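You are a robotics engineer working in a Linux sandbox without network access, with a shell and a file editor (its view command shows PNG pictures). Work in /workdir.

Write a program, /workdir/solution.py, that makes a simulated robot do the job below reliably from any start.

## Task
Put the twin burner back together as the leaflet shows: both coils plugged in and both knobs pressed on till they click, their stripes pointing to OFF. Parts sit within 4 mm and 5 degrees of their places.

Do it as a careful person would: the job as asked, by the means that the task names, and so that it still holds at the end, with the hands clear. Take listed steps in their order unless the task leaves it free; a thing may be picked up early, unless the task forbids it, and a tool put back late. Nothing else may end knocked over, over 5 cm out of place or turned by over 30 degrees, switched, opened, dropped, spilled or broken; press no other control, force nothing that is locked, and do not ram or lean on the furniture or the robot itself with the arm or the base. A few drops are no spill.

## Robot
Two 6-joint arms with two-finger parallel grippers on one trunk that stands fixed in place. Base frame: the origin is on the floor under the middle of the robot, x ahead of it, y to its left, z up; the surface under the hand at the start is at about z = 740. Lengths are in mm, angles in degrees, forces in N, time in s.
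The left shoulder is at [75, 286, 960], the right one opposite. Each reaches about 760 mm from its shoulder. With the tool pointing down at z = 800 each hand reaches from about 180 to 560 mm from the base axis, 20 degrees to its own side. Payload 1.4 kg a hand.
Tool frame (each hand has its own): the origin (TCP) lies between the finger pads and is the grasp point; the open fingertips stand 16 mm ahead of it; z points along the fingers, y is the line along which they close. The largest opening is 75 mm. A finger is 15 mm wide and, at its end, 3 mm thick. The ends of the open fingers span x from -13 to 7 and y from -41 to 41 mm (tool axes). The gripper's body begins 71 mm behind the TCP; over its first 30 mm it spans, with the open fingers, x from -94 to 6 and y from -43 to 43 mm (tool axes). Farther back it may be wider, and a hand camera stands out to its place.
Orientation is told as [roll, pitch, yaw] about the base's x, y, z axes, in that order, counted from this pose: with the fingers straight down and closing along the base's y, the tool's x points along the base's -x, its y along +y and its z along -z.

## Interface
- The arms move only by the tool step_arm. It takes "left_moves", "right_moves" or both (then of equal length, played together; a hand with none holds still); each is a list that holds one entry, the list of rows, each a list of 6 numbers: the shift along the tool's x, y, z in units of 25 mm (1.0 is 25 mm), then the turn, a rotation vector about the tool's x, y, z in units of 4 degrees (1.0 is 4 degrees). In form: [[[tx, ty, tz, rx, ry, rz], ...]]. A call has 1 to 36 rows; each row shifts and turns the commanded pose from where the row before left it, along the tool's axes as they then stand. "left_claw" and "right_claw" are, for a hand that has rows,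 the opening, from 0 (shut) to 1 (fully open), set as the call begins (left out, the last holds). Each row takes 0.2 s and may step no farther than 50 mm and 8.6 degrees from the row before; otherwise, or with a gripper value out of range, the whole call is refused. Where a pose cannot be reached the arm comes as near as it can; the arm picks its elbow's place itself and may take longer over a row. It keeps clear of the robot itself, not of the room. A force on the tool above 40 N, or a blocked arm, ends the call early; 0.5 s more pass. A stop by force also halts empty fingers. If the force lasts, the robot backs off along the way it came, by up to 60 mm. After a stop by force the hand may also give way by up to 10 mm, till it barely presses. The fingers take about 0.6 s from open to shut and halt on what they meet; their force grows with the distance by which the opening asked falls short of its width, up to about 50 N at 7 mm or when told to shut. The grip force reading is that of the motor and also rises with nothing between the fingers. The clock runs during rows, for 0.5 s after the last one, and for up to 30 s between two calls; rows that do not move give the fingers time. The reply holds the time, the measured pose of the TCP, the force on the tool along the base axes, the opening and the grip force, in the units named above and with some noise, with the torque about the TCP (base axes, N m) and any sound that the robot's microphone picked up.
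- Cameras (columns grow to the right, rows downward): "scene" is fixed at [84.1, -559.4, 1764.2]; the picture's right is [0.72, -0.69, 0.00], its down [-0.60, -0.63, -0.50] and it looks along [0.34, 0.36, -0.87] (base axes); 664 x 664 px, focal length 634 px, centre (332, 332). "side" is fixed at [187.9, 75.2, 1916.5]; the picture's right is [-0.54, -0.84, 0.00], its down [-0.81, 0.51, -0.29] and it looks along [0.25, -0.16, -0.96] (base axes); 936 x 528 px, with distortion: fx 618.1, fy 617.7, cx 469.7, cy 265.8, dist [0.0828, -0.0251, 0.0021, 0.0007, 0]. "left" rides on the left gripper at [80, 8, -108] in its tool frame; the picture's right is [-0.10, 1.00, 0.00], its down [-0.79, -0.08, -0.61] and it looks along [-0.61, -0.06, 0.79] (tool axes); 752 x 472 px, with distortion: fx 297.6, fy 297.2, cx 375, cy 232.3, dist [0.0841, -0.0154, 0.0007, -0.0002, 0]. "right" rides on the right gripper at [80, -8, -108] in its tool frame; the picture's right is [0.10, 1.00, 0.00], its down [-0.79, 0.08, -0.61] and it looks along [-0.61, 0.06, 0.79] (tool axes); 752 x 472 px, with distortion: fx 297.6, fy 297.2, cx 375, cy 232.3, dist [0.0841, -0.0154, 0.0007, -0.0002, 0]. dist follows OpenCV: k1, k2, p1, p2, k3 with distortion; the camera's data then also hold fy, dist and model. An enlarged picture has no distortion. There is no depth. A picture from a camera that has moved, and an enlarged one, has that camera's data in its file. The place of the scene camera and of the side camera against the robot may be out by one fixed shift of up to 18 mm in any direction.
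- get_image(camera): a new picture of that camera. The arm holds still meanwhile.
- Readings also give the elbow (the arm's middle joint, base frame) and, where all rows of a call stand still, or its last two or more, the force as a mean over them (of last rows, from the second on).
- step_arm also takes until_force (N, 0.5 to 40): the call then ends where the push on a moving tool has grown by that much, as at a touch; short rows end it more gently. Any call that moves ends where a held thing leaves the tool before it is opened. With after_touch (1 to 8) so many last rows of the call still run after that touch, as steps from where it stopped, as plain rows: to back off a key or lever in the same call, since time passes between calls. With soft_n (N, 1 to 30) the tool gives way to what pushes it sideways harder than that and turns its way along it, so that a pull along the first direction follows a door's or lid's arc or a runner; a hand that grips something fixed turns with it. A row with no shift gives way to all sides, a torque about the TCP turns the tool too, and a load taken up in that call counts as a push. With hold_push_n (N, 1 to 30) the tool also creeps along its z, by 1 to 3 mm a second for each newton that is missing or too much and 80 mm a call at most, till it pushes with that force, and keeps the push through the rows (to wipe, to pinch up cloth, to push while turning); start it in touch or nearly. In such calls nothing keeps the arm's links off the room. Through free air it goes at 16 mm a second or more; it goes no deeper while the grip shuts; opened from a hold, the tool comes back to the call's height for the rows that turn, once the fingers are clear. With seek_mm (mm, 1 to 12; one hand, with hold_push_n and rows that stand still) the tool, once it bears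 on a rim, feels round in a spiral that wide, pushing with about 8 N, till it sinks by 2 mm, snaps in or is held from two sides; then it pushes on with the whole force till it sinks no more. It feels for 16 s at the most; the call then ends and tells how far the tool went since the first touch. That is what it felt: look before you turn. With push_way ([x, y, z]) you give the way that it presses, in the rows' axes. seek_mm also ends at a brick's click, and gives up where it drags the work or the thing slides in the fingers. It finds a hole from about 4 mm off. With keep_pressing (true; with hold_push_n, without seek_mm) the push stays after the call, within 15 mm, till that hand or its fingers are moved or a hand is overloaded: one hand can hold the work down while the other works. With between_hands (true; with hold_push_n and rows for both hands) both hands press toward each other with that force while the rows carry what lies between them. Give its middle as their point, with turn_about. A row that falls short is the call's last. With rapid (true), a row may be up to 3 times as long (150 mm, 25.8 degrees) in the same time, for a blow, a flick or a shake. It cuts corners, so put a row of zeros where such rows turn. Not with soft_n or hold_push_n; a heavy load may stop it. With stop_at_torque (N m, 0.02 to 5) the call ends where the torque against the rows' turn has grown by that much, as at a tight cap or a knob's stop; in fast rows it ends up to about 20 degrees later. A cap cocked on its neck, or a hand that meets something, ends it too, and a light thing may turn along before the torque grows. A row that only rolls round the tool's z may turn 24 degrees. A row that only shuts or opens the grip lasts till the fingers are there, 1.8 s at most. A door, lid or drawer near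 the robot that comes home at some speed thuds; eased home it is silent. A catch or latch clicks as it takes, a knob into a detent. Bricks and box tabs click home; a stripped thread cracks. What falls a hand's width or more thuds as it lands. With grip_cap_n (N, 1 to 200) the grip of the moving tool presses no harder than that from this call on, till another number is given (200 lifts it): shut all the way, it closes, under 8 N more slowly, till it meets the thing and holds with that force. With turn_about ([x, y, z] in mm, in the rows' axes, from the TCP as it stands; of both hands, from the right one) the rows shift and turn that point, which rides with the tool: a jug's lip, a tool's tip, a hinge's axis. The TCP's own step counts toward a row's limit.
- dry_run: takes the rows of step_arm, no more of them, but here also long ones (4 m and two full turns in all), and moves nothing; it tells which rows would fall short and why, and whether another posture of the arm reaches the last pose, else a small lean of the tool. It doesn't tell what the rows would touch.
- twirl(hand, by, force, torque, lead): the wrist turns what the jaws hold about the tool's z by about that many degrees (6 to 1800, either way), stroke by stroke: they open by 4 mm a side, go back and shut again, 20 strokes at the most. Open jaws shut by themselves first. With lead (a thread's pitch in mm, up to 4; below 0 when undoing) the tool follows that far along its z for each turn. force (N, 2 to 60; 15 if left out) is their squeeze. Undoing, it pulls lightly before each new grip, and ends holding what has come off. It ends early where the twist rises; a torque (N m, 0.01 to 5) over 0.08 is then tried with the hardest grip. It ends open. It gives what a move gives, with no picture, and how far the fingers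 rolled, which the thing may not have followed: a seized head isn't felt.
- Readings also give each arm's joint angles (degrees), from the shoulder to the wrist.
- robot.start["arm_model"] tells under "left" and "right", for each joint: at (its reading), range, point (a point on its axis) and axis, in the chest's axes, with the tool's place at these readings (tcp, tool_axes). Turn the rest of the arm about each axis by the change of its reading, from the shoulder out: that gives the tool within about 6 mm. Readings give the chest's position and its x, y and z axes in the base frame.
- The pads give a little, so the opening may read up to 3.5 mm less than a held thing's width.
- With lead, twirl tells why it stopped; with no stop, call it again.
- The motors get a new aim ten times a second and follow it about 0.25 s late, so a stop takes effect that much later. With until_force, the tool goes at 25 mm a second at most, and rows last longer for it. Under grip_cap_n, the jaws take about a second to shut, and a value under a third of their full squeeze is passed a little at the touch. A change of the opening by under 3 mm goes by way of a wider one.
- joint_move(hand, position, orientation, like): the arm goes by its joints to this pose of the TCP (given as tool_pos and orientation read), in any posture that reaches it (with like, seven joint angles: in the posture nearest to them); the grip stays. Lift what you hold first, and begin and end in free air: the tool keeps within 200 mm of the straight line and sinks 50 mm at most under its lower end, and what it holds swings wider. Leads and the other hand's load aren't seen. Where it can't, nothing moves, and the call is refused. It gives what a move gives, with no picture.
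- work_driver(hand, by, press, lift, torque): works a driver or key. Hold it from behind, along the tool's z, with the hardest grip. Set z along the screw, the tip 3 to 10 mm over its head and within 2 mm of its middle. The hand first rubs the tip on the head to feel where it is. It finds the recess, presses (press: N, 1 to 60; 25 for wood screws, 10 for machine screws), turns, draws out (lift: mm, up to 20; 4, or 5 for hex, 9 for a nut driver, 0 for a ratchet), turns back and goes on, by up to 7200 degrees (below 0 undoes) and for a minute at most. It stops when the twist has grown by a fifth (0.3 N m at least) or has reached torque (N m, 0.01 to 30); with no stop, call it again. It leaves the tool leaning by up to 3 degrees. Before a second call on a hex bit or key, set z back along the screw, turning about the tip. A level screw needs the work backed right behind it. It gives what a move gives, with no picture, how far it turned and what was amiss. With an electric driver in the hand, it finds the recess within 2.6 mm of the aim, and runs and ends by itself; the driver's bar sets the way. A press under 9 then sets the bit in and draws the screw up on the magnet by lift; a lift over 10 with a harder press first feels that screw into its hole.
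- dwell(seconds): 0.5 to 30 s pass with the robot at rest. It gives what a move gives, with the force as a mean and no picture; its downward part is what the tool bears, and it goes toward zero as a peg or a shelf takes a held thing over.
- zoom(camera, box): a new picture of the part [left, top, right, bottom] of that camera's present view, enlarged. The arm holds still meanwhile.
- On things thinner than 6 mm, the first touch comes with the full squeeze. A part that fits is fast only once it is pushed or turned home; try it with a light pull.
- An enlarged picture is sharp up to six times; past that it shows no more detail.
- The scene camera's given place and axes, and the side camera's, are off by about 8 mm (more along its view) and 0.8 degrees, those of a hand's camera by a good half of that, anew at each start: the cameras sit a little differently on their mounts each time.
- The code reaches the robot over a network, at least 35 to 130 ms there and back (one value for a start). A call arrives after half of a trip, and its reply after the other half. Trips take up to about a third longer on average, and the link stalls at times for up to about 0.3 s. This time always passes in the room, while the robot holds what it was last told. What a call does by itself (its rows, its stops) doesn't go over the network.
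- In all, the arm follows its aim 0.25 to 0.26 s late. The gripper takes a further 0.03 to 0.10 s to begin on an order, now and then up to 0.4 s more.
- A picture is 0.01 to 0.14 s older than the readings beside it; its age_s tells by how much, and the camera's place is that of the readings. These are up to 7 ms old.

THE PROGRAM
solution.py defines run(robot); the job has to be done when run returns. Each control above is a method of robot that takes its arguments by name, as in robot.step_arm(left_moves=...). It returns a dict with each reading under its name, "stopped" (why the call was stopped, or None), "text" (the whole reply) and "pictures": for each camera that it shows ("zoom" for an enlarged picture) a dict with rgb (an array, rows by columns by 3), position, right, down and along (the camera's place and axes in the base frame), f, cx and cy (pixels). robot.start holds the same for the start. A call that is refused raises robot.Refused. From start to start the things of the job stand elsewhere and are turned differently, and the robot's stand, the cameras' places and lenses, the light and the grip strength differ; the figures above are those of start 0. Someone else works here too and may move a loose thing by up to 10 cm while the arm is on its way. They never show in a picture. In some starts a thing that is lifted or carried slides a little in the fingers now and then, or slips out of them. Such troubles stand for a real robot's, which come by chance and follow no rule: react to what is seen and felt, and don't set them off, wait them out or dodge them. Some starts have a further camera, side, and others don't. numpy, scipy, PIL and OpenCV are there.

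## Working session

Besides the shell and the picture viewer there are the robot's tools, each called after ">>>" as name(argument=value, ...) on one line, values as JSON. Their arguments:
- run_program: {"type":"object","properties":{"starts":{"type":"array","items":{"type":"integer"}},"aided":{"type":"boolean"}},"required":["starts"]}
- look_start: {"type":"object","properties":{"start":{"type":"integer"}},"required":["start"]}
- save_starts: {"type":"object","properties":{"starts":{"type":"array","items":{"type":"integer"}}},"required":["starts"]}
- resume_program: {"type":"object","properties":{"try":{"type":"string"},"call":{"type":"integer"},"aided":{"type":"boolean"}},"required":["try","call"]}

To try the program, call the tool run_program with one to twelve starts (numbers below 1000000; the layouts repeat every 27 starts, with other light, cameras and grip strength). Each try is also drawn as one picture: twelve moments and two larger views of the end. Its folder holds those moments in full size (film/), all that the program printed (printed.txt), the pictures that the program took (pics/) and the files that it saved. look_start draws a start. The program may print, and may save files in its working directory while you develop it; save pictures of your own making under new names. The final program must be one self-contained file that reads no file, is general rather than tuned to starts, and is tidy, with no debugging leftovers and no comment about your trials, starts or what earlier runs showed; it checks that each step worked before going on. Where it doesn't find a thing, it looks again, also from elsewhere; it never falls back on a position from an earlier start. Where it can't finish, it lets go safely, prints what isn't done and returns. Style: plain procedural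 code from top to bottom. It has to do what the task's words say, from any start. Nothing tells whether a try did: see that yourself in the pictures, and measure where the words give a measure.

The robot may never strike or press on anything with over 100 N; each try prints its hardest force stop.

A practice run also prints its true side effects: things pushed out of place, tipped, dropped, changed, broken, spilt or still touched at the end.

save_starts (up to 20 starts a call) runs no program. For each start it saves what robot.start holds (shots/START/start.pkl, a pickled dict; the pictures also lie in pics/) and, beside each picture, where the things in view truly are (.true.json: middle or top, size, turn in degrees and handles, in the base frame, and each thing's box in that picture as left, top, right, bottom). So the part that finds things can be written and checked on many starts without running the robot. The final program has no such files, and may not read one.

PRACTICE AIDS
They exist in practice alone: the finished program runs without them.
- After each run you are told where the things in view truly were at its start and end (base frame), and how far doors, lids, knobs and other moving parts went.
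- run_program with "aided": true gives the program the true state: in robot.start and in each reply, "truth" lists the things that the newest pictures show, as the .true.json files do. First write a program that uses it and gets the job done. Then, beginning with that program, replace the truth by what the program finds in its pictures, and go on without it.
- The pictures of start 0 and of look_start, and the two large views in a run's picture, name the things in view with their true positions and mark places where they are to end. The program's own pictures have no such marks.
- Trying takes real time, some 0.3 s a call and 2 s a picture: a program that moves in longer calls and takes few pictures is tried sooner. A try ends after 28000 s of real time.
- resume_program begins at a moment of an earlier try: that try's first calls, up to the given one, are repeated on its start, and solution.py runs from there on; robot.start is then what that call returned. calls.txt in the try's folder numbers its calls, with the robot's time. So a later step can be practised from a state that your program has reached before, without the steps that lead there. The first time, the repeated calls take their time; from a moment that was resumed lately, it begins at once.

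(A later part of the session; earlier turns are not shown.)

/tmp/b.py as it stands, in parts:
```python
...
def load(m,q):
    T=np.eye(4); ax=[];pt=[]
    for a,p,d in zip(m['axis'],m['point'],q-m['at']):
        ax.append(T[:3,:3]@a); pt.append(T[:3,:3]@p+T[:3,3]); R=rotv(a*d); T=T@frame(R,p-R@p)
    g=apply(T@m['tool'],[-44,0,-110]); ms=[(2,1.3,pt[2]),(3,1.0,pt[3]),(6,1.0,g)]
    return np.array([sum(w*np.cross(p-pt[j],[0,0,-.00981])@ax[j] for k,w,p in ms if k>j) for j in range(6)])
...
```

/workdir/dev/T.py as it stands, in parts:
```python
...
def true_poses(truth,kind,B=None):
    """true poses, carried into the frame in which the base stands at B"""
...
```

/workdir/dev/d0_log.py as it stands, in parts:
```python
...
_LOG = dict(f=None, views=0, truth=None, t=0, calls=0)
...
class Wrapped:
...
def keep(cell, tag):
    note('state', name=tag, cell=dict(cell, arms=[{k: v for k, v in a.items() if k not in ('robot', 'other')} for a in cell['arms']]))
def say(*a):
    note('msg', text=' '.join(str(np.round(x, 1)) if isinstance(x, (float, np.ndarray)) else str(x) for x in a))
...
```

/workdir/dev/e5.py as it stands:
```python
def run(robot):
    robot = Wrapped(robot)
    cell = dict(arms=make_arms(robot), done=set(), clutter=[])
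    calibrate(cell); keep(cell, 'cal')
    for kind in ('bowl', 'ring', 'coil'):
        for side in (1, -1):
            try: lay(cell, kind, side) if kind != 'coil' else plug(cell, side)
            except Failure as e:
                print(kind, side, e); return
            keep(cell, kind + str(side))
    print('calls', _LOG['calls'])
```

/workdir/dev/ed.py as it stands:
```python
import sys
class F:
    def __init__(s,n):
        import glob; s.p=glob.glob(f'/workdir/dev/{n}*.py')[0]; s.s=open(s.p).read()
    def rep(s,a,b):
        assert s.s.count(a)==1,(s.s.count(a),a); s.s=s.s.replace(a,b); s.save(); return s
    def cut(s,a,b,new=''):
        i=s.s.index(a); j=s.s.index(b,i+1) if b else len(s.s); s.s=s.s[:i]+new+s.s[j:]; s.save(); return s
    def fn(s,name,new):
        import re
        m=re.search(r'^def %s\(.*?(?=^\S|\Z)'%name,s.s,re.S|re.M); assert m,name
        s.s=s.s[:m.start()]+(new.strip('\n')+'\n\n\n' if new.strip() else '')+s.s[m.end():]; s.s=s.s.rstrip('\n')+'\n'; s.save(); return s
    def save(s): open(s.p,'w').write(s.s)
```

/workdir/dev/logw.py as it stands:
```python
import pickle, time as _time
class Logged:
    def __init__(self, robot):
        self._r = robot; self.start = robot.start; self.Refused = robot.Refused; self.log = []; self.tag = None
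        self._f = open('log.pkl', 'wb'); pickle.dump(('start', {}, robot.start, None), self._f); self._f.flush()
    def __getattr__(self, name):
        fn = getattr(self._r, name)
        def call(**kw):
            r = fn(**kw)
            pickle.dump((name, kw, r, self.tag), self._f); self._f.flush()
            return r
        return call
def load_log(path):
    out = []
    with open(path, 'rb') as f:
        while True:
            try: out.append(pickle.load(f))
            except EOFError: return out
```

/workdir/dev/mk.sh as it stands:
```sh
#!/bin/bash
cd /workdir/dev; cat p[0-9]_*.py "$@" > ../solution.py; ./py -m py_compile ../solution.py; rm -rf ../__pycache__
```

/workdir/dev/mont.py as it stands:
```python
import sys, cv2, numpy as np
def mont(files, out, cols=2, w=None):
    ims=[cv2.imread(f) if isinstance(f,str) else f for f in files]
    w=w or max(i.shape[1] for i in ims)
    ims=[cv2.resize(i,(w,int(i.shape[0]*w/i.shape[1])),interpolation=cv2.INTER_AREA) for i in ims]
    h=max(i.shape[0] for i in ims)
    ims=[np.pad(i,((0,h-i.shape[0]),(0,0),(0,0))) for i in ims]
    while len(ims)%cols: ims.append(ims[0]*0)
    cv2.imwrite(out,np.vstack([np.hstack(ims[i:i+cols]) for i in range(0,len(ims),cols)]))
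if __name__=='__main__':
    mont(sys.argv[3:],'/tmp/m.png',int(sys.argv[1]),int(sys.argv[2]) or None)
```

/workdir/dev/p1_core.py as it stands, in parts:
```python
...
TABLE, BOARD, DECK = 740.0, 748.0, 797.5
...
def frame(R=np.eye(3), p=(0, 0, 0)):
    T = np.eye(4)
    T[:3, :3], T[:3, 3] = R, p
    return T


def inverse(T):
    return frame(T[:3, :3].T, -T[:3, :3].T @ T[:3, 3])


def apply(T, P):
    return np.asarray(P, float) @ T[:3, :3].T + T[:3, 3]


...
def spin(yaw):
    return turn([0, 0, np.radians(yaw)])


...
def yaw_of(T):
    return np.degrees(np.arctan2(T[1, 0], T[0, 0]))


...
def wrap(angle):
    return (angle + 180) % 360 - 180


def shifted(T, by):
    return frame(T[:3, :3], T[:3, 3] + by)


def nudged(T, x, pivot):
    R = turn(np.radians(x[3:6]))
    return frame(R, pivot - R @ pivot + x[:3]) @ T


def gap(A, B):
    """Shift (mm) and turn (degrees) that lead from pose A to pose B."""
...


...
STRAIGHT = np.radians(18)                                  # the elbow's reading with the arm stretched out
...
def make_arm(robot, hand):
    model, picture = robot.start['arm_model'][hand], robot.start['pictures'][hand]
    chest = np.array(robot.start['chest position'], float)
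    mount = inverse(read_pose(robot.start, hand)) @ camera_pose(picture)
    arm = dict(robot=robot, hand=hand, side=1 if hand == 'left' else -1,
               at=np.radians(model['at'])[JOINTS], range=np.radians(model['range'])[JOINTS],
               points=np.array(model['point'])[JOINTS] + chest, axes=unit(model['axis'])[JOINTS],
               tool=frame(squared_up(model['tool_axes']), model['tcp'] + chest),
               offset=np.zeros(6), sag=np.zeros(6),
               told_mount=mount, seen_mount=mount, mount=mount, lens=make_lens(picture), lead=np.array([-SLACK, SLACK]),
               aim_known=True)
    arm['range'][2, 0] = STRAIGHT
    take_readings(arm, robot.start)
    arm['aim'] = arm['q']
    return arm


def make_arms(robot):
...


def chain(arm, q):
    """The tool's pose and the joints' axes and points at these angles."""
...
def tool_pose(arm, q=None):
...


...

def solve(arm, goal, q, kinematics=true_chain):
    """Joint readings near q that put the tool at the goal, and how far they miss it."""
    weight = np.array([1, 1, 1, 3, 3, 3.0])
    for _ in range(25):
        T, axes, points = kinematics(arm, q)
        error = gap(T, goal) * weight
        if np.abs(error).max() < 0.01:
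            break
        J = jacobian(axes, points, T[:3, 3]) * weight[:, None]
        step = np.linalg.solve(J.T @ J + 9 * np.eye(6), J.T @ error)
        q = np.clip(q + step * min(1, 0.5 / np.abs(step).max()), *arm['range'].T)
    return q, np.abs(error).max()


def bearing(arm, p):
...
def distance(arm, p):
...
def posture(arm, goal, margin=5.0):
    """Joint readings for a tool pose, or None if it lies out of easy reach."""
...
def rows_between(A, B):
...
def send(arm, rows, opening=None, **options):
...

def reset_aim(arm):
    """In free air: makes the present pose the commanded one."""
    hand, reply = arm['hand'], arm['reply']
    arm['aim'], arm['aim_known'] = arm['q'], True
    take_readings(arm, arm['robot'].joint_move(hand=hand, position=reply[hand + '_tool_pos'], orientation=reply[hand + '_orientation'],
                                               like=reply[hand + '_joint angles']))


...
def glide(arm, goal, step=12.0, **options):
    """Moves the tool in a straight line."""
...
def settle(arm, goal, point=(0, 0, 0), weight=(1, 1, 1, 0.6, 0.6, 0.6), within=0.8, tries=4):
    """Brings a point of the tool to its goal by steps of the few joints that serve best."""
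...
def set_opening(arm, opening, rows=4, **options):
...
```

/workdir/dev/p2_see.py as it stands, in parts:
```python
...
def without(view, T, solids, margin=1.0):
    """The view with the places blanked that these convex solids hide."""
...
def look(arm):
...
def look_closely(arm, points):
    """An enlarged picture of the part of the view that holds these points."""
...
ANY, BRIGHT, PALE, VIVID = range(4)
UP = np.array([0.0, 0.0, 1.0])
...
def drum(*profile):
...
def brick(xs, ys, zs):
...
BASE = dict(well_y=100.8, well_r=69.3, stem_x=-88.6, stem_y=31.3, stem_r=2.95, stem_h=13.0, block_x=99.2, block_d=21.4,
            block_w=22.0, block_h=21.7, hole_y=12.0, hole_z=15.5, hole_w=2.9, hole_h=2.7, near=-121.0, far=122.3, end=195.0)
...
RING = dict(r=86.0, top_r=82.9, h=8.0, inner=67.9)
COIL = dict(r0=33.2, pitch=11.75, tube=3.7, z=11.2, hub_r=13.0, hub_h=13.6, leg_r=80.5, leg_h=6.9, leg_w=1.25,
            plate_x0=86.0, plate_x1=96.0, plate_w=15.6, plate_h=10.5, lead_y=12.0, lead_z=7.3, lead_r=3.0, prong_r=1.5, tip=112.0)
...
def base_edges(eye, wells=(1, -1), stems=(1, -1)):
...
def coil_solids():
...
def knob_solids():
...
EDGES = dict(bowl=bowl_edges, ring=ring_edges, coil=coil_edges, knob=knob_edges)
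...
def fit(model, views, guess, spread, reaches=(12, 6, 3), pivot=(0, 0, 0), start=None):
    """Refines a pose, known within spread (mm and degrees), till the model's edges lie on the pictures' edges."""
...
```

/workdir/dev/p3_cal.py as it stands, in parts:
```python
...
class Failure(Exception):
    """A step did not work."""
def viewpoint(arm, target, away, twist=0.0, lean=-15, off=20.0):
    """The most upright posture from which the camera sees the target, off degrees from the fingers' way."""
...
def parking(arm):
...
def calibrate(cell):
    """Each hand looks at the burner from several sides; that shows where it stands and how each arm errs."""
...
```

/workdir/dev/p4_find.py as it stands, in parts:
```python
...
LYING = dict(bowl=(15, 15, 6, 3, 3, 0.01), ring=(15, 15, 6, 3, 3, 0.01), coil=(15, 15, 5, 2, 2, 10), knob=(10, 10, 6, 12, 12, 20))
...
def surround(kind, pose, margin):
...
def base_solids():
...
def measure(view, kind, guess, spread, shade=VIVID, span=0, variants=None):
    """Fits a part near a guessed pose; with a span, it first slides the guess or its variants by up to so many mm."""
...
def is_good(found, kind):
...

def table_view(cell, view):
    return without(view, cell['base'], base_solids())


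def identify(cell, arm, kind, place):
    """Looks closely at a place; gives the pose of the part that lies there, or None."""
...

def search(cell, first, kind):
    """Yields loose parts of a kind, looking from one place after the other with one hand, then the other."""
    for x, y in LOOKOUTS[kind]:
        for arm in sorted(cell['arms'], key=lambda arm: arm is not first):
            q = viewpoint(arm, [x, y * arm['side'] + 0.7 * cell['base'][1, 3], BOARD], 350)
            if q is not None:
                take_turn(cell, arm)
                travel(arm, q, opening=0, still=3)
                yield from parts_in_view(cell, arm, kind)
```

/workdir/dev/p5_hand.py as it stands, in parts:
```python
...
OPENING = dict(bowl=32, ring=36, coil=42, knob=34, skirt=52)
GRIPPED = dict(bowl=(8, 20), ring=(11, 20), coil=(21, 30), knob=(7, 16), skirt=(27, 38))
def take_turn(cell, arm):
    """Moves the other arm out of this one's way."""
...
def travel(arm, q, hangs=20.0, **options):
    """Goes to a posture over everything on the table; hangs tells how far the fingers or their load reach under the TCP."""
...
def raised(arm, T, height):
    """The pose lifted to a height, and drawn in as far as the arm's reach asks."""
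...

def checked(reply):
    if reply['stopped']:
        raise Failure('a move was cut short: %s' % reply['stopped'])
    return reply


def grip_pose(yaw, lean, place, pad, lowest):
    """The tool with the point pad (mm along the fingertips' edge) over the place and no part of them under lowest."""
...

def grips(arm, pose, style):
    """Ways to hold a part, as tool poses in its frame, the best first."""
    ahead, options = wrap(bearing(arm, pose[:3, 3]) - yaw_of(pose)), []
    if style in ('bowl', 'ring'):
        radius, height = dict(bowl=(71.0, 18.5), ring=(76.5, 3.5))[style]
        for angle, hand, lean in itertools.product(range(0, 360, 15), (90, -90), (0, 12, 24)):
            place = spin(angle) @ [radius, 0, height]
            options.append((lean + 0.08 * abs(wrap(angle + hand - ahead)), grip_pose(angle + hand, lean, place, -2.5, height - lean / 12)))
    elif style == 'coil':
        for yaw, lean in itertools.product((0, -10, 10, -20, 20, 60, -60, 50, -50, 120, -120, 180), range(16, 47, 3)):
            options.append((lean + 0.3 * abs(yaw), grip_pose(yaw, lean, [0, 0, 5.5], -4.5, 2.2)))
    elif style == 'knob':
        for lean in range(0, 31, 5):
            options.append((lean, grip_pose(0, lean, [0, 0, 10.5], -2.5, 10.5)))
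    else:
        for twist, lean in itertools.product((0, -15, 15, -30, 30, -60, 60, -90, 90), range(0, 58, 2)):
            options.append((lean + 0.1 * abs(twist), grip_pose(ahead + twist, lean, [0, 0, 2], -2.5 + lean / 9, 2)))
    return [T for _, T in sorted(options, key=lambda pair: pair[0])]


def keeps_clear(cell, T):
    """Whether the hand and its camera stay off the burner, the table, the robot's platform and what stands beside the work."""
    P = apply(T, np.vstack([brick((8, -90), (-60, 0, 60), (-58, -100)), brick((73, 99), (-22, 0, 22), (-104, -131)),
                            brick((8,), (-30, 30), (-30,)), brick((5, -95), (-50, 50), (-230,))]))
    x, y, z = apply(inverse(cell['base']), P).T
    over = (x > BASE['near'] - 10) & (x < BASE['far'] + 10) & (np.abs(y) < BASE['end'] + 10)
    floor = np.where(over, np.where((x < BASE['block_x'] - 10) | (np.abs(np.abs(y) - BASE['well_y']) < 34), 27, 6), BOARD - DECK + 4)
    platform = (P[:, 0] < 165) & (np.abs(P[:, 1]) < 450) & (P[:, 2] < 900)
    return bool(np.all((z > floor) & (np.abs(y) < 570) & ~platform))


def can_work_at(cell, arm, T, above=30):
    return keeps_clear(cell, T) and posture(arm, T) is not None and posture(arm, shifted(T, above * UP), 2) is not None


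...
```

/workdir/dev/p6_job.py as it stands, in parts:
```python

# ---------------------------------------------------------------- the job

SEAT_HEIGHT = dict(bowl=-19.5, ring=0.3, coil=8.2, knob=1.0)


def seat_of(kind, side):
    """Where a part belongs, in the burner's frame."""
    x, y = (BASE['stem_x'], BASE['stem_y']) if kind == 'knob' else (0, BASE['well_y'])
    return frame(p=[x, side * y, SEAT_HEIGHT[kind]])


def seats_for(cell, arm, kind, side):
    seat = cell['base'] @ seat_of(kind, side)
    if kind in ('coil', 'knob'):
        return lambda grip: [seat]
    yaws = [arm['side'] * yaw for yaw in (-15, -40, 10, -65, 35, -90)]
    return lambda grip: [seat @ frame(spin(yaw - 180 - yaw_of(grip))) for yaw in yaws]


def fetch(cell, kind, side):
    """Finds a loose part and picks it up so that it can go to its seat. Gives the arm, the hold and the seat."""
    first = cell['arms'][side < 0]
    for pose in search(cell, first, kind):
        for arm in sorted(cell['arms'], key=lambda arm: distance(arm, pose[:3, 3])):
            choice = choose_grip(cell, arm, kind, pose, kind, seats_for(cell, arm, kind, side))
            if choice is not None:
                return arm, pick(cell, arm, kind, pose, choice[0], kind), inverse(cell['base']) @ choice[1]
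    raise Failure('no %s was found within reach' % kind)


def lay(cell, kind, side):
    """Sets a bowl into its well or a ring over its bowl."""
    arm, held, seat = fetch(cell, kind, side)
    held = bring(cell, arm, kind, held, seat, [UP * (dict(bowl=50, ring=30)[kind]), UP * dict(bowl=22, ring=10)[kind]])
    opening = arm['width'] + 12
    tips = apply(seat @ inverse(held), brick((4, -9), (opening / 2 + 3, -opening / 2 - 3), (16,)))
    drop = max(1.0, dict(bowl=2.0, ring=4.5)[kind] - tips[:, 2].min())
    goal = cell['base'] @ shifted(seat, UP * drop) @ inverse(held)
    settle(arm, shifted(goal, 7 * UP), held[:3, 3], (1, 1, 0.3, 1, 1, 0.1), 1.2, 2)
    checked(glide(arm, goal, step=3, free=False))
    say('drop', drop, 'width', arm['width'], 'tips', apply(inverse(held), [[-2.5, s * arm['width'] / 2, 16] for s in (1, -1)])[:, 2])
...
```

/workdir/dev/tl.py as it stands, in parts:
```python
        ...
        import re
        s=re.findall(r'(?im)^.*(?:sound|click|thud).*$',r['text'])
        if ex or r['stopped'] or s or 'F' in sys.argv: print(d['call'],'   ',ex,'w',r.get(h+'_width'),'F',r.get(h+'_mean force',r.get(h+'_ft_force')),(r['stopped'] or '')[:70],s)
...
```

```bash
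cd /workdir; cp -r dev /tmp/dev_010; dev/py - <<'E'
from ed import F
f=F('p1')
f.rep("""               aim_known=True)
    arm['range'][2, 0] = STRAIGHT
""","""               aim_known=True, load=None)
    arm['range'][2, 0] = STRAIGHT
""")
f.rep('''def solve(arm, goal, q, kinematics=true_chain):
    """Joint readings near q that put the tool at the goal, and how far they miss it."""
    weight = np.array([1, 1, 1, 3, 3, 3.0])''','''def solve(arm, goal, q, kinematics=true_chain):
    """Joint readings near q that put the tool at the goal, and how far they miss it."""
    weight, limits = np.array([1, 1, 1, 3, 3, 3.0]), (np.minimum(arm['range'][:, 0], q), np.maximum(arm['range'][:, 1], q))''')
f.rep("q = np.clip(q + step * min(1, 0.5 / np.abs(step).max()), *arm['range'].T)","q = np.clip(q + step * min(1, 0.5 / np.abs(step).max()), *limits)")
f.rep('''def reset_aim(arm):''','''def aim_at(arm, aim, **options):
    rows, arm['aim'] = rows_between(chain(arm, arm['aim'])[0], chain(arm, aim)[0]), aim
    return send(arm, rows + [[0.0] * 6] * 2, **options)


def relax(arm):
    """Takes away whatever push the arm exerts."""
    return aim_at(arm, arm['q'] + arm['lead'].mean(0))


def reset_aim(arm):''')
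f=F('p4')
f.rep('''def table_view(cell, view):
    return without(view, cell['base'], base_solids())''','''def table_view(cell, view):
    """The view without the burner and what has been put on it."""
    return without(view, cell['base'], base_solids() + [surround(kind, pose, -10 * (kind == 'coil')) for (kind, _), pose in cell['done'].items()])''')
f.rep('''def search(cell, first, kind):
    """Yields loose parts of a kind, looking from one place after the other with one hand, then the other."""
''','''def search(cell, first, kind):
    """Yields loose parts of a kind, looking from one place after the other with one hand, then the other."""
    if cell['last put'] is not None:
        arm, place = cell['last put']
        cell['last put'] = None
        travel(arm, viewpoint(arm, place, 260), opening=0, still=3)
        yield from filter(lambda pose: pose is not None, [identify(cell, arm, kind, place)])
''')
f=F('p5')
f.cut('def grips(','def keeps_clear(','''def grips(arm, pose, style):
    """Ways to hold a part, as pairs of a cost and a tool pose in the part's frame, the cheapest first."""
    ahead, options = wrap(bearing(arm, pose[:3, 3]) - yaw_of(pose)), []
    if style in ('bowl', 'ring'):
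        radius, height = dict(bowl=(71.0, 18.5), ring=(76.5, 3.5))[style]
        for angle, hand, lean in itertools.product(range(0, 360, 15), (90, -90), (0, 8, 16, 24)):
            place = spin(angle) @ [radius, 0, height]
            options.append((lean + 0.08 * abs(wrap(angle + hand - ahead)), grip_pose(angle + hand, lean, place, -2.5, height - lean / 12)))
    elif style == 'coil':
        for yaw, lean in itertools.product((0, -10, 10, -20, 20, 60, -60, 50, -50, 120, -120, 180), range(16, 47, 3)):
            options.append((lean + 0.3 * abs(yaw), grip_pose(yaw, lean, [0, 0, 5.5], -4.5, 2.2)))
    elif style == 'knob':
        for lean in range(0, 21, 5):
            options.append((2 * lean, grip_pose(0, lean, [0, 0, 10.5], -2.5, 10.5)))
    else:
        for twist, lean in itertools.product((0, -15, 15, -30, 30, -60, 60, -90, 90), range(0, 58, 2)):
            options.append((lean + 0.1 * abs(twist), grip_pose(ahead + twist, lean, [0, 0, 2], -2.5 + lean / 9, 2)))
    return sorted(options, key=lambda pair: pair[0])


''')
f.cut('def can_work_at(',None,'''def strain(cell, arm, T, above=30):
    """How awkward work at a tool pose is, as a stretched arm moves coarsely; infinite where it cannot be done."""
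    q = posture(arm, T) if keeps_clear(cell, T) else None
    if q is None or posture(arm, shifted(T, above * UP), 2) is None:
        return np.inf
    return 1.2 * max(0, 54 - np.degrees(q[2]))


def choose_grip(cell, kind, pose, style, seats, least=np.inf):
    """The easiest way to take a part from where it lies to one of the seats: an arm, a grip and that seat, or None."""
    best = None
    for arm in sorted(cell['arms'], key=lambda arm: distance(arm, pose[:3, 3])):
        for cost, grip in grips(arm, pose, style):
            T = pose @ grip
            cost += max(0, distance(arm, pose[:3, 3]) - distance(arm['other'], pose[:3, 3])) / 10
            crowded = kind in ('bowl', 'ring') and any(np.linalg.norm(T[:2, 3] - spot[:2]) < 55 for spot in cell['clutter'])
            cost += np.inf if crowded or cost >= least else strain(cell, arm, T)
            for more, seat in seats(arm, grip) if cost < least else ():
                total = cost + more + (strain(cell, arm, seat @ grip, 45) if cost + more < least else 0)
                if total < least:
                    best, least = (arm, grip, seat), total
    return best


def pick(cell, arm, kind, pose, grip, style):
    """Closes in on a loose part, looking at it at each stage, and lifts it."""
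    take_turn(cell, arm)
    spread = np.array(LYING[kind])
    for stage, above in enumerate((45, 14, 0)):
        goal = pose @ grip
        if stage == 0:
            travel(arm, reachable(arm, raised(arm, goal, goal[2, 3] + above)), opening=OPENING[style])
        else:
            checked(glide(arm, shifted(goal, above * UP), step=8 if above else 4))
        if above == 0:
            settle(arm, goal, (0, 0, 14), (0.7, 0.7, 1, 0.3, 0.3, 0.3), 1.1, 3)
        view = table_view(cell, look_closely(arm, surround(kind, pose, (14, 6, 6)[stage])))
        found = measure(view, kind, pose, spread * (1, 0.3, 0.2)[stage], span=(14, 0, 0)[stage])
        if stage > 0 and not is_good(found, kind):
            found = measure(view, kind, pose, spread * 0.5, span=10)
        if not is_good(found, kind):
            raise Failure('the %s is not where it was seen' % kind)
        pose = found['pose']
    say('pick off', gap(pose @ grip, tool_pose(arm)), 'q', np.degrees(arm['q']))
    arm.update(load=kind, held=inverse(tool_pose(arm)) @ pose, origin=pose)
    set_opening(arm, 0, 5)
    checked(glide(arm, raised(arm, tool_pose(arm), tool_pose(arm)[2, 3] + (35 if kind == 'bowl' else 18)), step=5))
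    if not GRIPPED[style][0] < arm['width'] < GRIPPED[style][1]:
        raise Failure('the fingers missed the %s' % kind)
    measure_hold(arm, look_closely(arm, surround(kind, load_pose(arm), 8)), VIVID, 2.5)


def load_pose(arm):
    return tool_pose(arm) @ arm['held']


def measure_hold(arm, view, shade, doubt=1.0):
    """Measures anew how the part sits in the fingers."""
    kind, held = arm['load'], arm['held']
    spread = np.array([1.5, 1.5, 1.5, 2, 2, 0.01 if kind in ('bowl', 'ring') else 2]) * doubt
    found = measure(view, kind, view['tool'] @ held, spread, shade)
    if found['share'] < 0.7:
        swung = [view['tool'] @ nudged(held, [0, 0, 0, a, b, 0], 12 * UP) for a in range(-18, 19, 6) for b in (-8, 0, 8)]
        found = max(found, measure(view, kind, view['tool'] @ held, 2 * spread, shade, 8, swung), key=lambda found: found['share'])
    if is_good(found, kind):
        arm['held'] = inverse(view['tool']) @ found['pose']
    say('hold', kind, round(found['share'], 2), gap(held, arm['held']), 'w', arm['width'])


def track_base(cell, views, spread=(2.5, 2.5, 1.5, 0.3, 0.3, 0.6)):
    wells = [side for side in (1, -1) if ('bowl', side) not in cell['done']]
    stems = [side for side in (1, -1) if ('knob', side) not in cell['done']]
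    found = fit(lambda eye: base_edges(eye, wells, stems), views, cell['base'], spread, (8, 5, 3, 2))
    if found['share'] > 0.4 and found['count'] > 20:
        cell['base'] = found['pose']
    return found


def hull_of(kind):
    coil = [drum((70, 7), (70, 15)), brick((96, COIL['tip']), (-14, 14), (5.5, 9))] + coil_solids()
    return dict(bowl=[drum((45, 0), (78, 20), (78, 23))], ring=[], coil=coil, knob=knob_solids())[kind]


def hanging(arm):
    """How far the held part reaches under the TCP; a bowl may yet swing down."""
    solid = np.vstack(hull_of(arm['load']) or [drum((RING['r'], 0))])
    return tool_pose(arm)[2, 3] - apply(load_pose(arm), solid)[:, 2].min() + (12 if arm['load'] == 'bowl' else 0)


def let_go(arm, opening, rise=35):
    set_opening(arm, opening, 4)
    arm['load'] = None
    checked(glide(arm, raised(arm, tool_pose(arm), tool_pose(arm)[2, 3] + rise), step=8, still=1))


def set_down(cell, arm, pose):
    """Puts the held part down on the table."""
    goal = pose @ inverse(arm['held'])
    travel(arm, reachable(arm, raised(arm, goal, goal[2, 3] + 30)), hangs=hanging(arm))
    glide(arm, shifted(goal, 10 * UP), step=6)
    settle(arm, shifted(goal, 6 * UP), arm['held'][:3, 3], (0.2, 0.2, 1, 0.6, 0.6, 0.1), 1.5, 2)
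    glide(arm, shifted(goal, 1.5 * UP), step=3, free=False)
    let_go(arm, arm['width'] + 14)
    cell['last put'] = arm, pose[:3, 3]
''')
f.rep('''def checked(reply):''','''def reachable(arm, T):
    q = posture(arm, T, 1)
    if q is None:
        raise Failure('a pose is out of reach')
    return q


def checked(reply):''')
open('/workdir/dev/p6_job.py','w').write('''

# ---------------------------------------------------------------- the job

SEAT_HEIGHT = dict(bowl=-19.5, ring=0.3, coil=8.2, knob=1.0)
AHEAD = np.array([1.0, 0.0, 0.0])


def seat_of(cell, kind, side):
    """Where a part belongs, in the burner's frame."""
    x, y = (BASE['stem_x'], side * BASE['stem_y']) if kind == 'knob' else (0, side * BASE['well_y'])
    if kind == 'ring':
        x, y = cell['done']['bowl', side][:2, 3]
    return frame(p=[x, y, SEAT_HEIGHT[kind]])


def seats_for(cell, kind, side):
    """The poses in which a part may end, with their costs, for an arm and a grip. Round parts may be turned."""
    seat = cell['base'] @ seat_of(cell, kind, side)
    if kind in ('coil', 'knob'):
        return lambda arm, grip: [(0, seat)]
    yaws = (-15, -40, 10, -65, 35, -90)
    return lambda arm, grip: [(k, seat @ frame(spin(arm['side'] * yaw - 180 - yaw_of(grip)))) for k, yaw in enumerate(yaws)]


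def rests_for(cell):
    """Poses on the table, where a bowl lay before, from which a knob is easy to take by its fin."""
    return lambda arm, grip: [(0.3 * abs(twist) + abs(distance(arm, place) - 350) / 10, frame(spin(bearing(arm, place) + twist), place))
                              for place in cell['vacant'] for twist in sorted(range(-180, 180, 20), key=abs)]


def fetch(cell, kind, side):
    """Finds a loose part and picks it up so that it can go to its seat. Gives the arm and the seat."""
    for _ in range(3):
        for pose in search(cell, cell['arms'][side < 0], kind):
            choice = choose_grip(cell, kind, pose, kind, seats_for(cell, kind, side), 40 if kind == 'knob' else np.inf)
            if choice is not None:
                arm, grip, seat = choice
                pick(cell, arm, kind, pose, grip, kind)
                return arm, inverse(cell['base']) @ seat
            choice = choose_grip(cell, kind, pose, 'skirt', rests_for(cell)) if kind == 'knob' else None
            if choice is not None:
                arm, grip, rest = choice
                pick(cell, arm, kind, pose, grip, 'skirt')
                set_down(cell, arm, rest)
                break
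        else:
            break
    raise Failure('no %s was found within reach' % kind)


def tool_goal(cell, arm, seat, offset):
    return cell['base'] @ shifted(seat, offset) @ inverse(arm['held'])


def off_seat(cell, arm, seat):
    return gap(seat, inverse(cell['base']) @ load_pose(arm))


def line_up(cell, arm, region=None):
    """Measures anew where the held part and the burner are, with a closer look at a region of the burner."""
    views = [look(arm)] + ([] if region is None else [look_closely(arm, apply(cell['base'], region))])
    measure_hold(arm, views[0], ANY)
    if region is not None:
        found = fit(lambda eye: EDGES[arm['load']](eye, ANY), views, load_pose(arm), (1, 1, 1, 1, 1, 1), (6, 4, 3, 2), 10 * UP)
        if found['share'] > 0.4:
            arm['held'] = inverse(tool_pose(arm)) @ found['pose']
    track_base(cell, [without(view, load_pose(arm), hull_of(arm['load']), 0.7) for view in views])


def bring(cell, arm, seat, stops):
    """Brings the held part towards its seat by way of these offsets, looking at each."""
    for stage, offset in enumerate(stops):
        goal = tool_goal(cell, arm, seat, offset)
        if stage == 0:
            travel(arm, reachable(arm, goal), hangs=hanging(arm))
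        else:
            checked(glide(arm, goal, step=6))
        line_up(cell, arm)


def push_home(cell, arm, seat, way):
    """Pushes the held part along a way to its seat, harder and harder. Tells whether it snapped in."""
    to_go = []
    for _ in range(16):
        to_go.append(-off_seat(cell, arm, seat)[:3] @ way)
        stalled = len(to_go) > 3 and to_go[-4] - to_go[-1] < 1
        say('push', off_seat(cell, arm, seat), 'trail', np.degrees(arm['aim'] - arm['q']), np.array(arm['reply'].get(arm['hand'] + '_mean force', 0)))
        if stalled and to_go[-1] > 7:
            break
        goal = tool_goal(cell, arm, seat, way * (4 - to_go[-1]))
        reply = aim_at(arm, arm['aim'] + 0.8 * (solve(arm, goal, arm['q'])[0] - arm['q']))
        if reply['stopped'] or reply.get('heard'):
            break
    say('pushed', off_seat(cell, arm, seat), reply.get('heard'), reply['stopped'])
    snapped = bool(reply.get('heard'))
    relax(arm)
    return snapped


def inspect(cell, arm, kind, seat):
    """Where a part that has been let go of sits, in the burner's frame."""
    view = look(arm)
    track_base(cell, [without(view, cell['base'] @ seat, hull_of(kind), 1)])
    found = measure(view, kind, cell['base'] @ seat, (3, 3, 2, 2, 2, 0.01 if kind in ('bowl', 'ring') else 4), ANY)
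    pose = inverse(cell['base']) @ found['pose']
    say('inspect', kind, round(found['share'], 2), gap(seat, pose))
    return pose


def lay(cell, kind, side):
    """Sets a bowl into its well or a ring over its bowl."""
    arm, seat = fetch(cell, kind, side)
    if kind == 'bowl':
        cell['vacant'].append(np.r_[arm['origin'][:2, 3], BOARD])
    bring(cell, arm, seat, [UP * dict(bowl=50, ring=30)[kind], UP * dict(bowl=22, ring=12)[kind]])
    opening = arm['width'] + 12
    tips = apply(seat @ inverse(arm['held']), brick((4, -9), (opening / 2 + 3, -opening / 2 - 3), (16,)))
    drop = max(1.0, dict(bowl=2.0, ring=4.5)[kind] - tips[:, 2].min())
    for above in (7, 5)[:1 + (kind == 'ring')]:
        if above == 5:
            line_up(cell, arm)
        settle(arm, tool_goal(cell, arm, seat, (drop + above) * UP), arm['held'][:3, 3], (1, 1, 0.3, 1, 1, 0.1), 1.0, 3)
    checked(glide(arm, tool_goal(cell, arm, seat, drop * UP), step=3, free=False))
    say('lay', off_seat(cell, arm, seat), 'drop', drop)
    let_go(arm, opening)
    cell['done'][kind, side] = inspect(cell, arm, kind, seat)


def plug(cell, kind, side):
    """Slides a coil's prongs into its block."""
    arm, seat = fetch(cell, kind, side)
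    bring(cell, arm, seat, [[-24, 0, 30], [-22, 0, 6]])
    tip, block = [COIL['tip'], 0, COIL['lead_z']], brick((70, 125), side * BASE['well_y'] + np.array([-35, 35]), (0, 25))
    for short, above in ((20, 2.0), (17, 0.5), (15, 0.2)):
        goal = tool_goal(cell, arm, seat, [-short, 0, above])
        checked(glide(arm, goal, step=2))
        settle(arm, goal, apply(arm['held'], tip), (0.3, 1, 1, 0.3, 0.8, 0.5), 0.7, 5)
        line_up(cell, arm, block)
        say('off', off_seat(cell, arm, seat), 'tip', apply(inverse(cell['base'] @ seat) @ load_pose(arm), tip) - tip)
    if not push_home(cell, arm, seat, AHEAD):
        line_up(cell, arm, block)
        raise Failure('the coil did not snap in')
    let_go(arm, 40)
    cell['done'][kind, side] = inspect(cell, arm, kind, seat)


def press_on(cell, kind, side):
    """Presses a knob onto its stem."""
    arm, seat = fetch(cell, kind, side)
    bring(cell, arm, seat, [60 * UP])
    for above in (48, 46, 16):
        goal = tool_goal(cell, arm, seat, above * UP)
        checked(glide(arm, goal, step=4))
        settle(arm, goal, arm['held'][:3, 3], (1, 1, 0.3, 0.5, 0.5, 0.5), 0.7 if above < 20 else 1.5, 6 if above < 20 else 2)
        line_up(cell, arm, apply(seat, brick((-25, 25), (-45, 45), (0, above + 24))))
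        say('off', off_seat(cell, arm, seat))
    settle(arm, tool_goal(cell, arm, seat, 15 * UP), arm['held'][:3, 3], (1, 1, 0.3, 0.5, 0.5, 0.5), 0.6, 5)
    if not push_home(cell, arm, seat, -UP):
        line_up(cell, arm, apply(seat, brick((-25, 25), (-45, 45), (0, 40))))
        raise Failure('the knob did not click on')
    let_go(arm, 30)
    cell['done'][kind, side] = inspect(cell, arm, kind, seat)
''')
open('/workdir/dev/e5.py','w').write('''def run(robot):
    robot = Wrapped(robot)
    cell = {'arms': make_arms(robot), 'done': {}, 'clutter': [], 'vacant': [], 'last put': None}
    calibrate(cell); keep(cell, 'cal')
    for kind, step in (('bowl', lay), ('ring', lay), ('coil', plug), ('knob', press_on)):
        for side in (1, -1):
            for attempt in range(3):
                try:
                    step(cell, kind, side); break
                except Failure as e:
                    print(kind, side, e, _LOG['calls']); say('FAIL', e)
                    if any(a['load'] for a in cell['arms']): return
            else: return
            keep(cell, kind + str(side))
    for arm in cell['arms']: travel(arm, posture(arm, parking(arm)))
    print('calls', _LOG['calls'])
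''')
f=F('d0'); f.rep("cell=dict(cell, arms=","cell=dict(cell, **{'last put': None}, arms=")
f=F('tl'); f.rep("(?:sound|click|thud)","(?:heard)")
E
cat > /tmp/feas.py <<'E'
from T import *
class R: pass
def lean_of(T): return np.degrees(np.arccos(-T[2,2]))
for s in range(20):
    r=R(); r.start=pickle.load(open(f'/workdir/shots/{s}/start.pkl','rb')); tr={}
    for f in glob.glob(f'/workdir/shots/{s}/pics/*.true.json'):
        j=json.load(open(f))
        for t in (j if isinstance(j,list) else j['things']): tr[t['name'],tuple(t['centre'])]=t
    tr=list(tr.values()); b=[t for t in tr if t['name']=='twin burner base'][0]
    arms=make_arms(r); t0=time.time()
    cell=dict(arms=arms,done={('bowl',k):frame(p=[0,100.8*k,-19.5]) for k in (1,-1)},clutter=[],base=frame(spin(b['yaw']+90),[b['centre'][0]+1,b['centre'][1],DECK]),vacant=[np.r_[P[:2,3],BOARD] for P in true_poses(tr,'bowl')])
    out='%2d %s'%(s,b['centre'][:2])
    for kind in sys.argv[1:]:
        for P in true_poses(tr,kind):
            side=1 if P[1,3]>b['centre'][1] else -1; txt=' | %s(%d,%d)'%(kind[0],*P[:2,3])
            c=choose_grip(cell,kind,P,kind,seats_for(cell,kind,side),40 if kind=='knob' else np.inf)
            if not c and kind=='knob': c=choose_grip(cell,kind,P,'skirt',rests_for(cell)); txt+=' sk'
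            if c:
                arm,g,seat=c; txt+=' %s tw%.0f l%.0f e%.0f/%.0f'%(arm['hand'][0],wrap(yaw_of(P@g)-180-bearing(arm,P[:3,3])),lean_of(g),np.degrees(posture(arm,P@g)[2]),np.degrees(posture(arm,seat@g)[2]))
                if 'sk' in txt: txt+=' r%.0f'%wrap(yaw_of(seat)-bearing(arm,seat[:3,3]))
            else: txt+=' NONE r%.0f'%min(distance(a,P[:3,3]) for a in arms)
            out+=txt
    print(out,'%.1fs'%(time.time()-t0))
E
dev/py /tmp/feas.py ring coil knob
```

```text
 0 [357.0, -40.0] | r(550,320) l tw-26 l0 e55/75 | r(577,-479) r tw67 l0 e57/95 | c(580,87) l tw22 l22 e51/113 | c(580,-167) r tw-14 l16 e52/120 | k(556,-43) sk r tw0 l22 e54/141 r0 | k(645,-40) sk r tw-0 l38 e44/160 r-20 4.6s
 1 [364.0, -96.0] | r(567,333) l tw-46 l0 e62/64 | r(650,-504) r tw-48 l24 e39/135 | c(630,37) l tw-25 l40 e52/127 | c(630,-217) r tw12 l25 e52/136 | k(490,-432) r tw49 l0 e67/120 | k(728,-72) sk NONE r706 2.8s
 2 [357.0, 10.0] | r(501,447) l tw-13 l0 e59/88 | r(555,-429) r tw40 l0 e54/83 | c(580,137) l tw17 l19 e55/119 | c(580,-117) r tw-19 l22 e58/119 | k(565,29) sk l tw15 l22 e41/141 r40 | k(671,34) sk r tw0 l50 e31/157 r0 6.1s
 3 [357.0, 60.0] | r(595,414) l tw-74 l0 e62/98 | r(520,-270) r tw-13 l0 e60/92 | c(580,187) l tw12 l16 e55/123 | c(580,-67) r tw-14 l22 e47/111 | k(545,74) l tw115 l0 e41/116 | k(598,45) sk l tw0 l28 e46/124 r-20 3.2s
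 4 [357.0, 60.0] | r(528,485) l tw-35 l0 e55/98 | r(536,-381) r tw25 l0 e58/68 | c(580,187) l tw12 l16 e55/123 | c(580,-67) r tw-14 l22 e47/111 | k(538,58) sk l tw-0 l18 e57/129 r0 | k(671,-205) sk r tw-0 l36 e54/161 r-20 4.8s
 5 [357.0, 60.0] | r(602,383) l tw66 l0 e56/106 | r(556,-360) r tw44 l0 e65/68 | c(580,187) l tw12 l16 e55/123 | c(580,-67) r tw-14 l22 e47/111 | k(560,69) sk l tw-15 l22 e57/133 r-60 | k(667,74) sk l tw0 l44 e55/133 r40 7.3s
 6 [307.0, -40.0] | r(521,355) l tw11 l0 e57/109 | r(464,-462) r tw2 l0 e66/107 | c(530,87) l tw24 l16 e63/117 | c(530,-167) r tw-16 l16 e77/131 | k(491,-52) r tw56 l5 e49/125 | k(546,-47) sk r tw30 l22 e56/142 r40 5.7s
 7 [357.0, -90.0] | r(547,330) l tw-26 l0 e56/56 | r(592,-474) r tw73 l0 e54/104 | c(580,37) l tw-23 l28 e53/116 | c(580,-217) r tw-9 l16 e59/126 | k(528,-76) r tw30 l15 e57/122 | k(593,-104) sk r tw-15 l26 e57/141 r0 3.0s
 8 [357.0, -40.0] | r(533,389) l tw-31 l0 e64/75 | r(590,-433) r tw-74 l0 e62/104 | c(580,87) l tw22 l22 e51/113 | c(580,-167) r tw-14 l16 e52/120 | k(574,-59) sk r tw0 l22 e47/137 r0 | k(677,-30) sk r tw15 l50 e48/165 r100 5.3s
 9 [357.0, 10.0] | r(543,369) l tw26 l0 e56/101 | r(519,-429) r tw21 l0 e58/83 | c(580,137) l tw17 l19 e55/119 | c(580,-117) r tw-19 l22 e58/119 | k(603,22) sk l tw15 l30 e38/159 r-20 | k(688,7) sk l tw0 l50 e36/150 r-40 3.8s
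10 [357.0, 60.0] | r(509,495) l tw-31 l0 e60/98 | r(563,-370) r tw50 l0 e65/68 | c(580,187) l tw12 l16 e55/123 | c(580,-67) r tw-14 l22 e47/111 | k(602,76) sk l tw-30 l30 e50/145 r0 | k(620,-234) sk r tw-15 l24 e55/145 r0 4.7s
11 [307.0, 60.0] | r(494,429) l tw3 l0 e58/119 | r(456,-291) r tw-0 l0 e82/106 | c(530,187) l tw14 l16 e79/133 | c(530,-67) r tw-26 l16 e58/113 | k(603,-223) sk r tw30 l22 e56/159 r0 | k(595,60) sk l tw-30 l32 e55/141 r0 5.1s
12 [357.0, 60.0] | r(516,425) l tw22 l0 e61/106 | r(467,-369) r tw-4 l0 e73/68 | c(580,187) l tw12 l16 e55/123 | c(580,-67) r tw-14 l22 e47/111 | k(560,66) sk l tw30 l22 e53/127 r0 | k(667,46) sk l tw0 l46 e53/125 r-60 5.4s
13 [357.0, -40.0] | r(578,382) l tw58 l0 e63/95 | r(587,-466) r tw72 l0 e58/95 | c(580,87) l tw22 l22 e51/113 | c(580,-167) r tw-14 l16 e52/120 | k(519,-40) sk r tw-15 l16 e56/135 r0 | k(594,-66) sk r tw-30 l30 e52/123 r0 3.7s
14 [357.0, -40.0] | r(582,327) l tw-46 l0 e53/75 | r(598,-416) r tw-74 l0 e60/104 | c(580,87) l tw22 l22 e51/113 | c(580,-167) r tw-14 l16 e52/120 | k(562,-16) sk r tw0 l22 e39/143 r0 | k(678,-50) sk r tw15 l50 e53/159 r0 4.8s
15 [357.0, -40.0] | r(587,378) l tw-54 l0 e55/75 | r(514,-444) r tw-17 l0 e55/104 | c(580,87) l tw22 l22 e51/113 | c(580,-167) r tw-14 l16 e52/120 | k(573,-25) sk r tw0 l22 e33/131 r20 | k(672,-30) sk r tw0 l50 e55/154 r0 5.1s
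16 [357.0, 60.0] | r(583,431) l tw59 l0 e55/106 | r(516,-374) r tw13 l0 e60/68 | c(580,187) l tw12 l16 e55/123 | c(580,-67) r tw-14 l22 e47/111 | k(668,46) sk l tw-15 l48 e54/150 r-140 | k(404,-202) r tw-105 l0 e113/90 3.1s
17 [357.0, -40.0] | r(521,396) l tw-21 l0 e61/75 | r(597,-365) r tw62 l0 e57/95 | c(580,87) l tw22 l22 e51/113 | c(580,-167) r tw-14 l16 e52/120 | k(542,-51) sk r tw15 l20 e57/139 r40 | k(659,-63) sk r tw0 l42 e52/145 r-140 7.6s
18 [307.0, -90.0] | r(519,263) l tw7 l0 e56/101 | r(498,-480) r tw19 l0 e58/115 | c(530,37) l tw29 l19 e56/109 | c(530,-217) r tw-10 l16 e82/137 | k(525,-90) r tw-59 l10 e49/138 | k(589,-109) sk r tw15 l24 e55/119 r60 4.3s
19 [357.0, -40.0] | r(569,315) l tw-39 l0 e55/75 | r(566,-399) r tw-42 l0 e54/104 | c(580,87) l tw22 l22 e51/113 | c(580,-167) r tw-14 l16 e52/120 | k(586,-62) sk r tw15 l22 e36/127 r20 | k(409,196) l tw89 l0 e108/95 3.2s
```

```bash
cd /workdir; dev/py - <<'E'
from ed import F
f=F('p6')
f.rep("""    if kind == 'bowl':
        cell['vacant'].append(np.r_[arm['origin'][:2, 3], BOARD])
""","""    cell['vacant'].append(np.r_[arm['origin'][:2, 3], BOARD] + dict(bowl=45, ring=-45)[kind] * AHEAD)
""")
f.rep("where a bowl lay before","where a bowl or a ring lay before")
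f=F('p5')
f.rep("return 1.2 * max(0, 54 - np.degrees(q[2]))","return 1.2 * max(0, 54 - np.degrees(q[2]), np.degrees(q[2]) - 138)")
E
sed -i "s/vacant=\[np.r_\[P\[:2,3\],BOARD\] for P in true_poses(tr,'bowl')\]/vacant=[np.r_[P[:2,3],BOARD]+45*AHEAD for P in true_poses(tr,'bowl')]+[np.r_[P[:2,3],BOARD]-45*AHEAD for P in true_poses(tr,'ring')]/" /tmp/feas.py; cp /tmp/feas.py dev/feas.py; dev/mk.sh d0_log.py e5.py; dev/py dev/feas.py knob | cut -c1-170
```

```text
 0 [357.0, -40.0] | k(556,-43) sk r tw0 l22 e54/133 r0 | k(645,-40) sk r tw15 l44 e57/111 r0 5.2s
 1 [364.0, -96.0] | k(490,-432) r tw49 l0 e67/120 | k(728,-72) sk NONE r706 0.6s
 2 [357.0, 10.0] | k(565,29) sk l tw15 l22 e41/132 r40 | k(671,34) sk l tw0 l48 e52/141 r40 6.2s
 3 [357.0, 60.0] | k(545,74) l tw115 l0 e41/116 | k(598,45) sk l tw0 l28 e46/115 r-20 2.5s
 4 [357.0, 60.0] | k(538,58) sk l tw-0 l18 e57/120 r0 | k(671,-205) sk r tw-0 l36 e54/121 r0 3.9s
 5 [357.0, 60.0] | k(560,69) sk l tw-15 l22 e57/123 r-60 | k(667,74) sk l tw15 l44 e52/120 r20 7.8s
 6 [307.0, -40.0] | k(491,-52) r tw56 l5 e49/125 | k(546,-47) sk r tw30 l22 e56/96 r40 7.2s
 7 [357.0, -90.0] | k(528,-76) r tw30 l15 e57/122 | k(593,-104) sk r tw-15 l26 e57/131 r0 1.7s
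 8 [357.0, -40.0] | k(574,-59) sk r tw0 l22 e47/127 r0 | k(677,-30) sk r tw-0 l50 e52/69 r80 5.6s
 9 [357.0, 10.0] | k(603,22) sk l tw-30 l38 e53/122 r0 | k(688,7) sk l tw0 l50 e36/130 r0 4.2s
10 [357.0, 60.0] | k(602,76) sk l tw15 l30 e56/108 r0 | k(620,-234) sk r tw-15 l24 e55/134 r0 4.2s
11 [307.0, 60.0] | k(603,-223) sk r tw0 l20 e55/111 r0 | k(595,60) sk l tw0 l28 e52/107 r0 3.9s
12 [357.0, 60.0] | k(560,66) sk l tw30 l22 e53/81 r0 | k(667,46) sk l tw0 l46 e53/117 r-60 6.1s
13 [357.0, -40.0] | k(519,-40) sk r tw-15 l16 e56/125 r0 | k(594,-66) sk r tw-30 l30 e52/112 r0 3.4s
14 [357.0, -40.0] | k(562,-16) sk r tw0 l22 e39/134 r0 | k(678,-50) sk r tw15 l50 e53/135 r20 4.3s
15 [357.0, -40.0] | k(573,-25) sk r tw0 l22 e33/120 r20 | k(672,-30) sk r tw0 l50 e55/117 r0 5.3s
16 [357.0, 60.0] | k(668,46) sk l tw-15 l48 e54/59 r0 | k(404,-202) r tw-105 l0 e113/90 1.7s
17 [357.0, -40.0] | k(542,-51) sk r tw30 l18 e49/129 r20 | k(659,-63) sk r tw15 l44 e54/73 r60 8.3s
18 [307.0, -90.0] | k(525,-90) r tw-59 l10 e49/138 | k(589,-109) sk r tw15 l24 e55/110 r60 5.4s
19 [357.0, -40.0] | k(586,-62) sk r tw15 l22 e36/116 r20 | k(409,196) l tw89 l0 e108/95 3.2s
```

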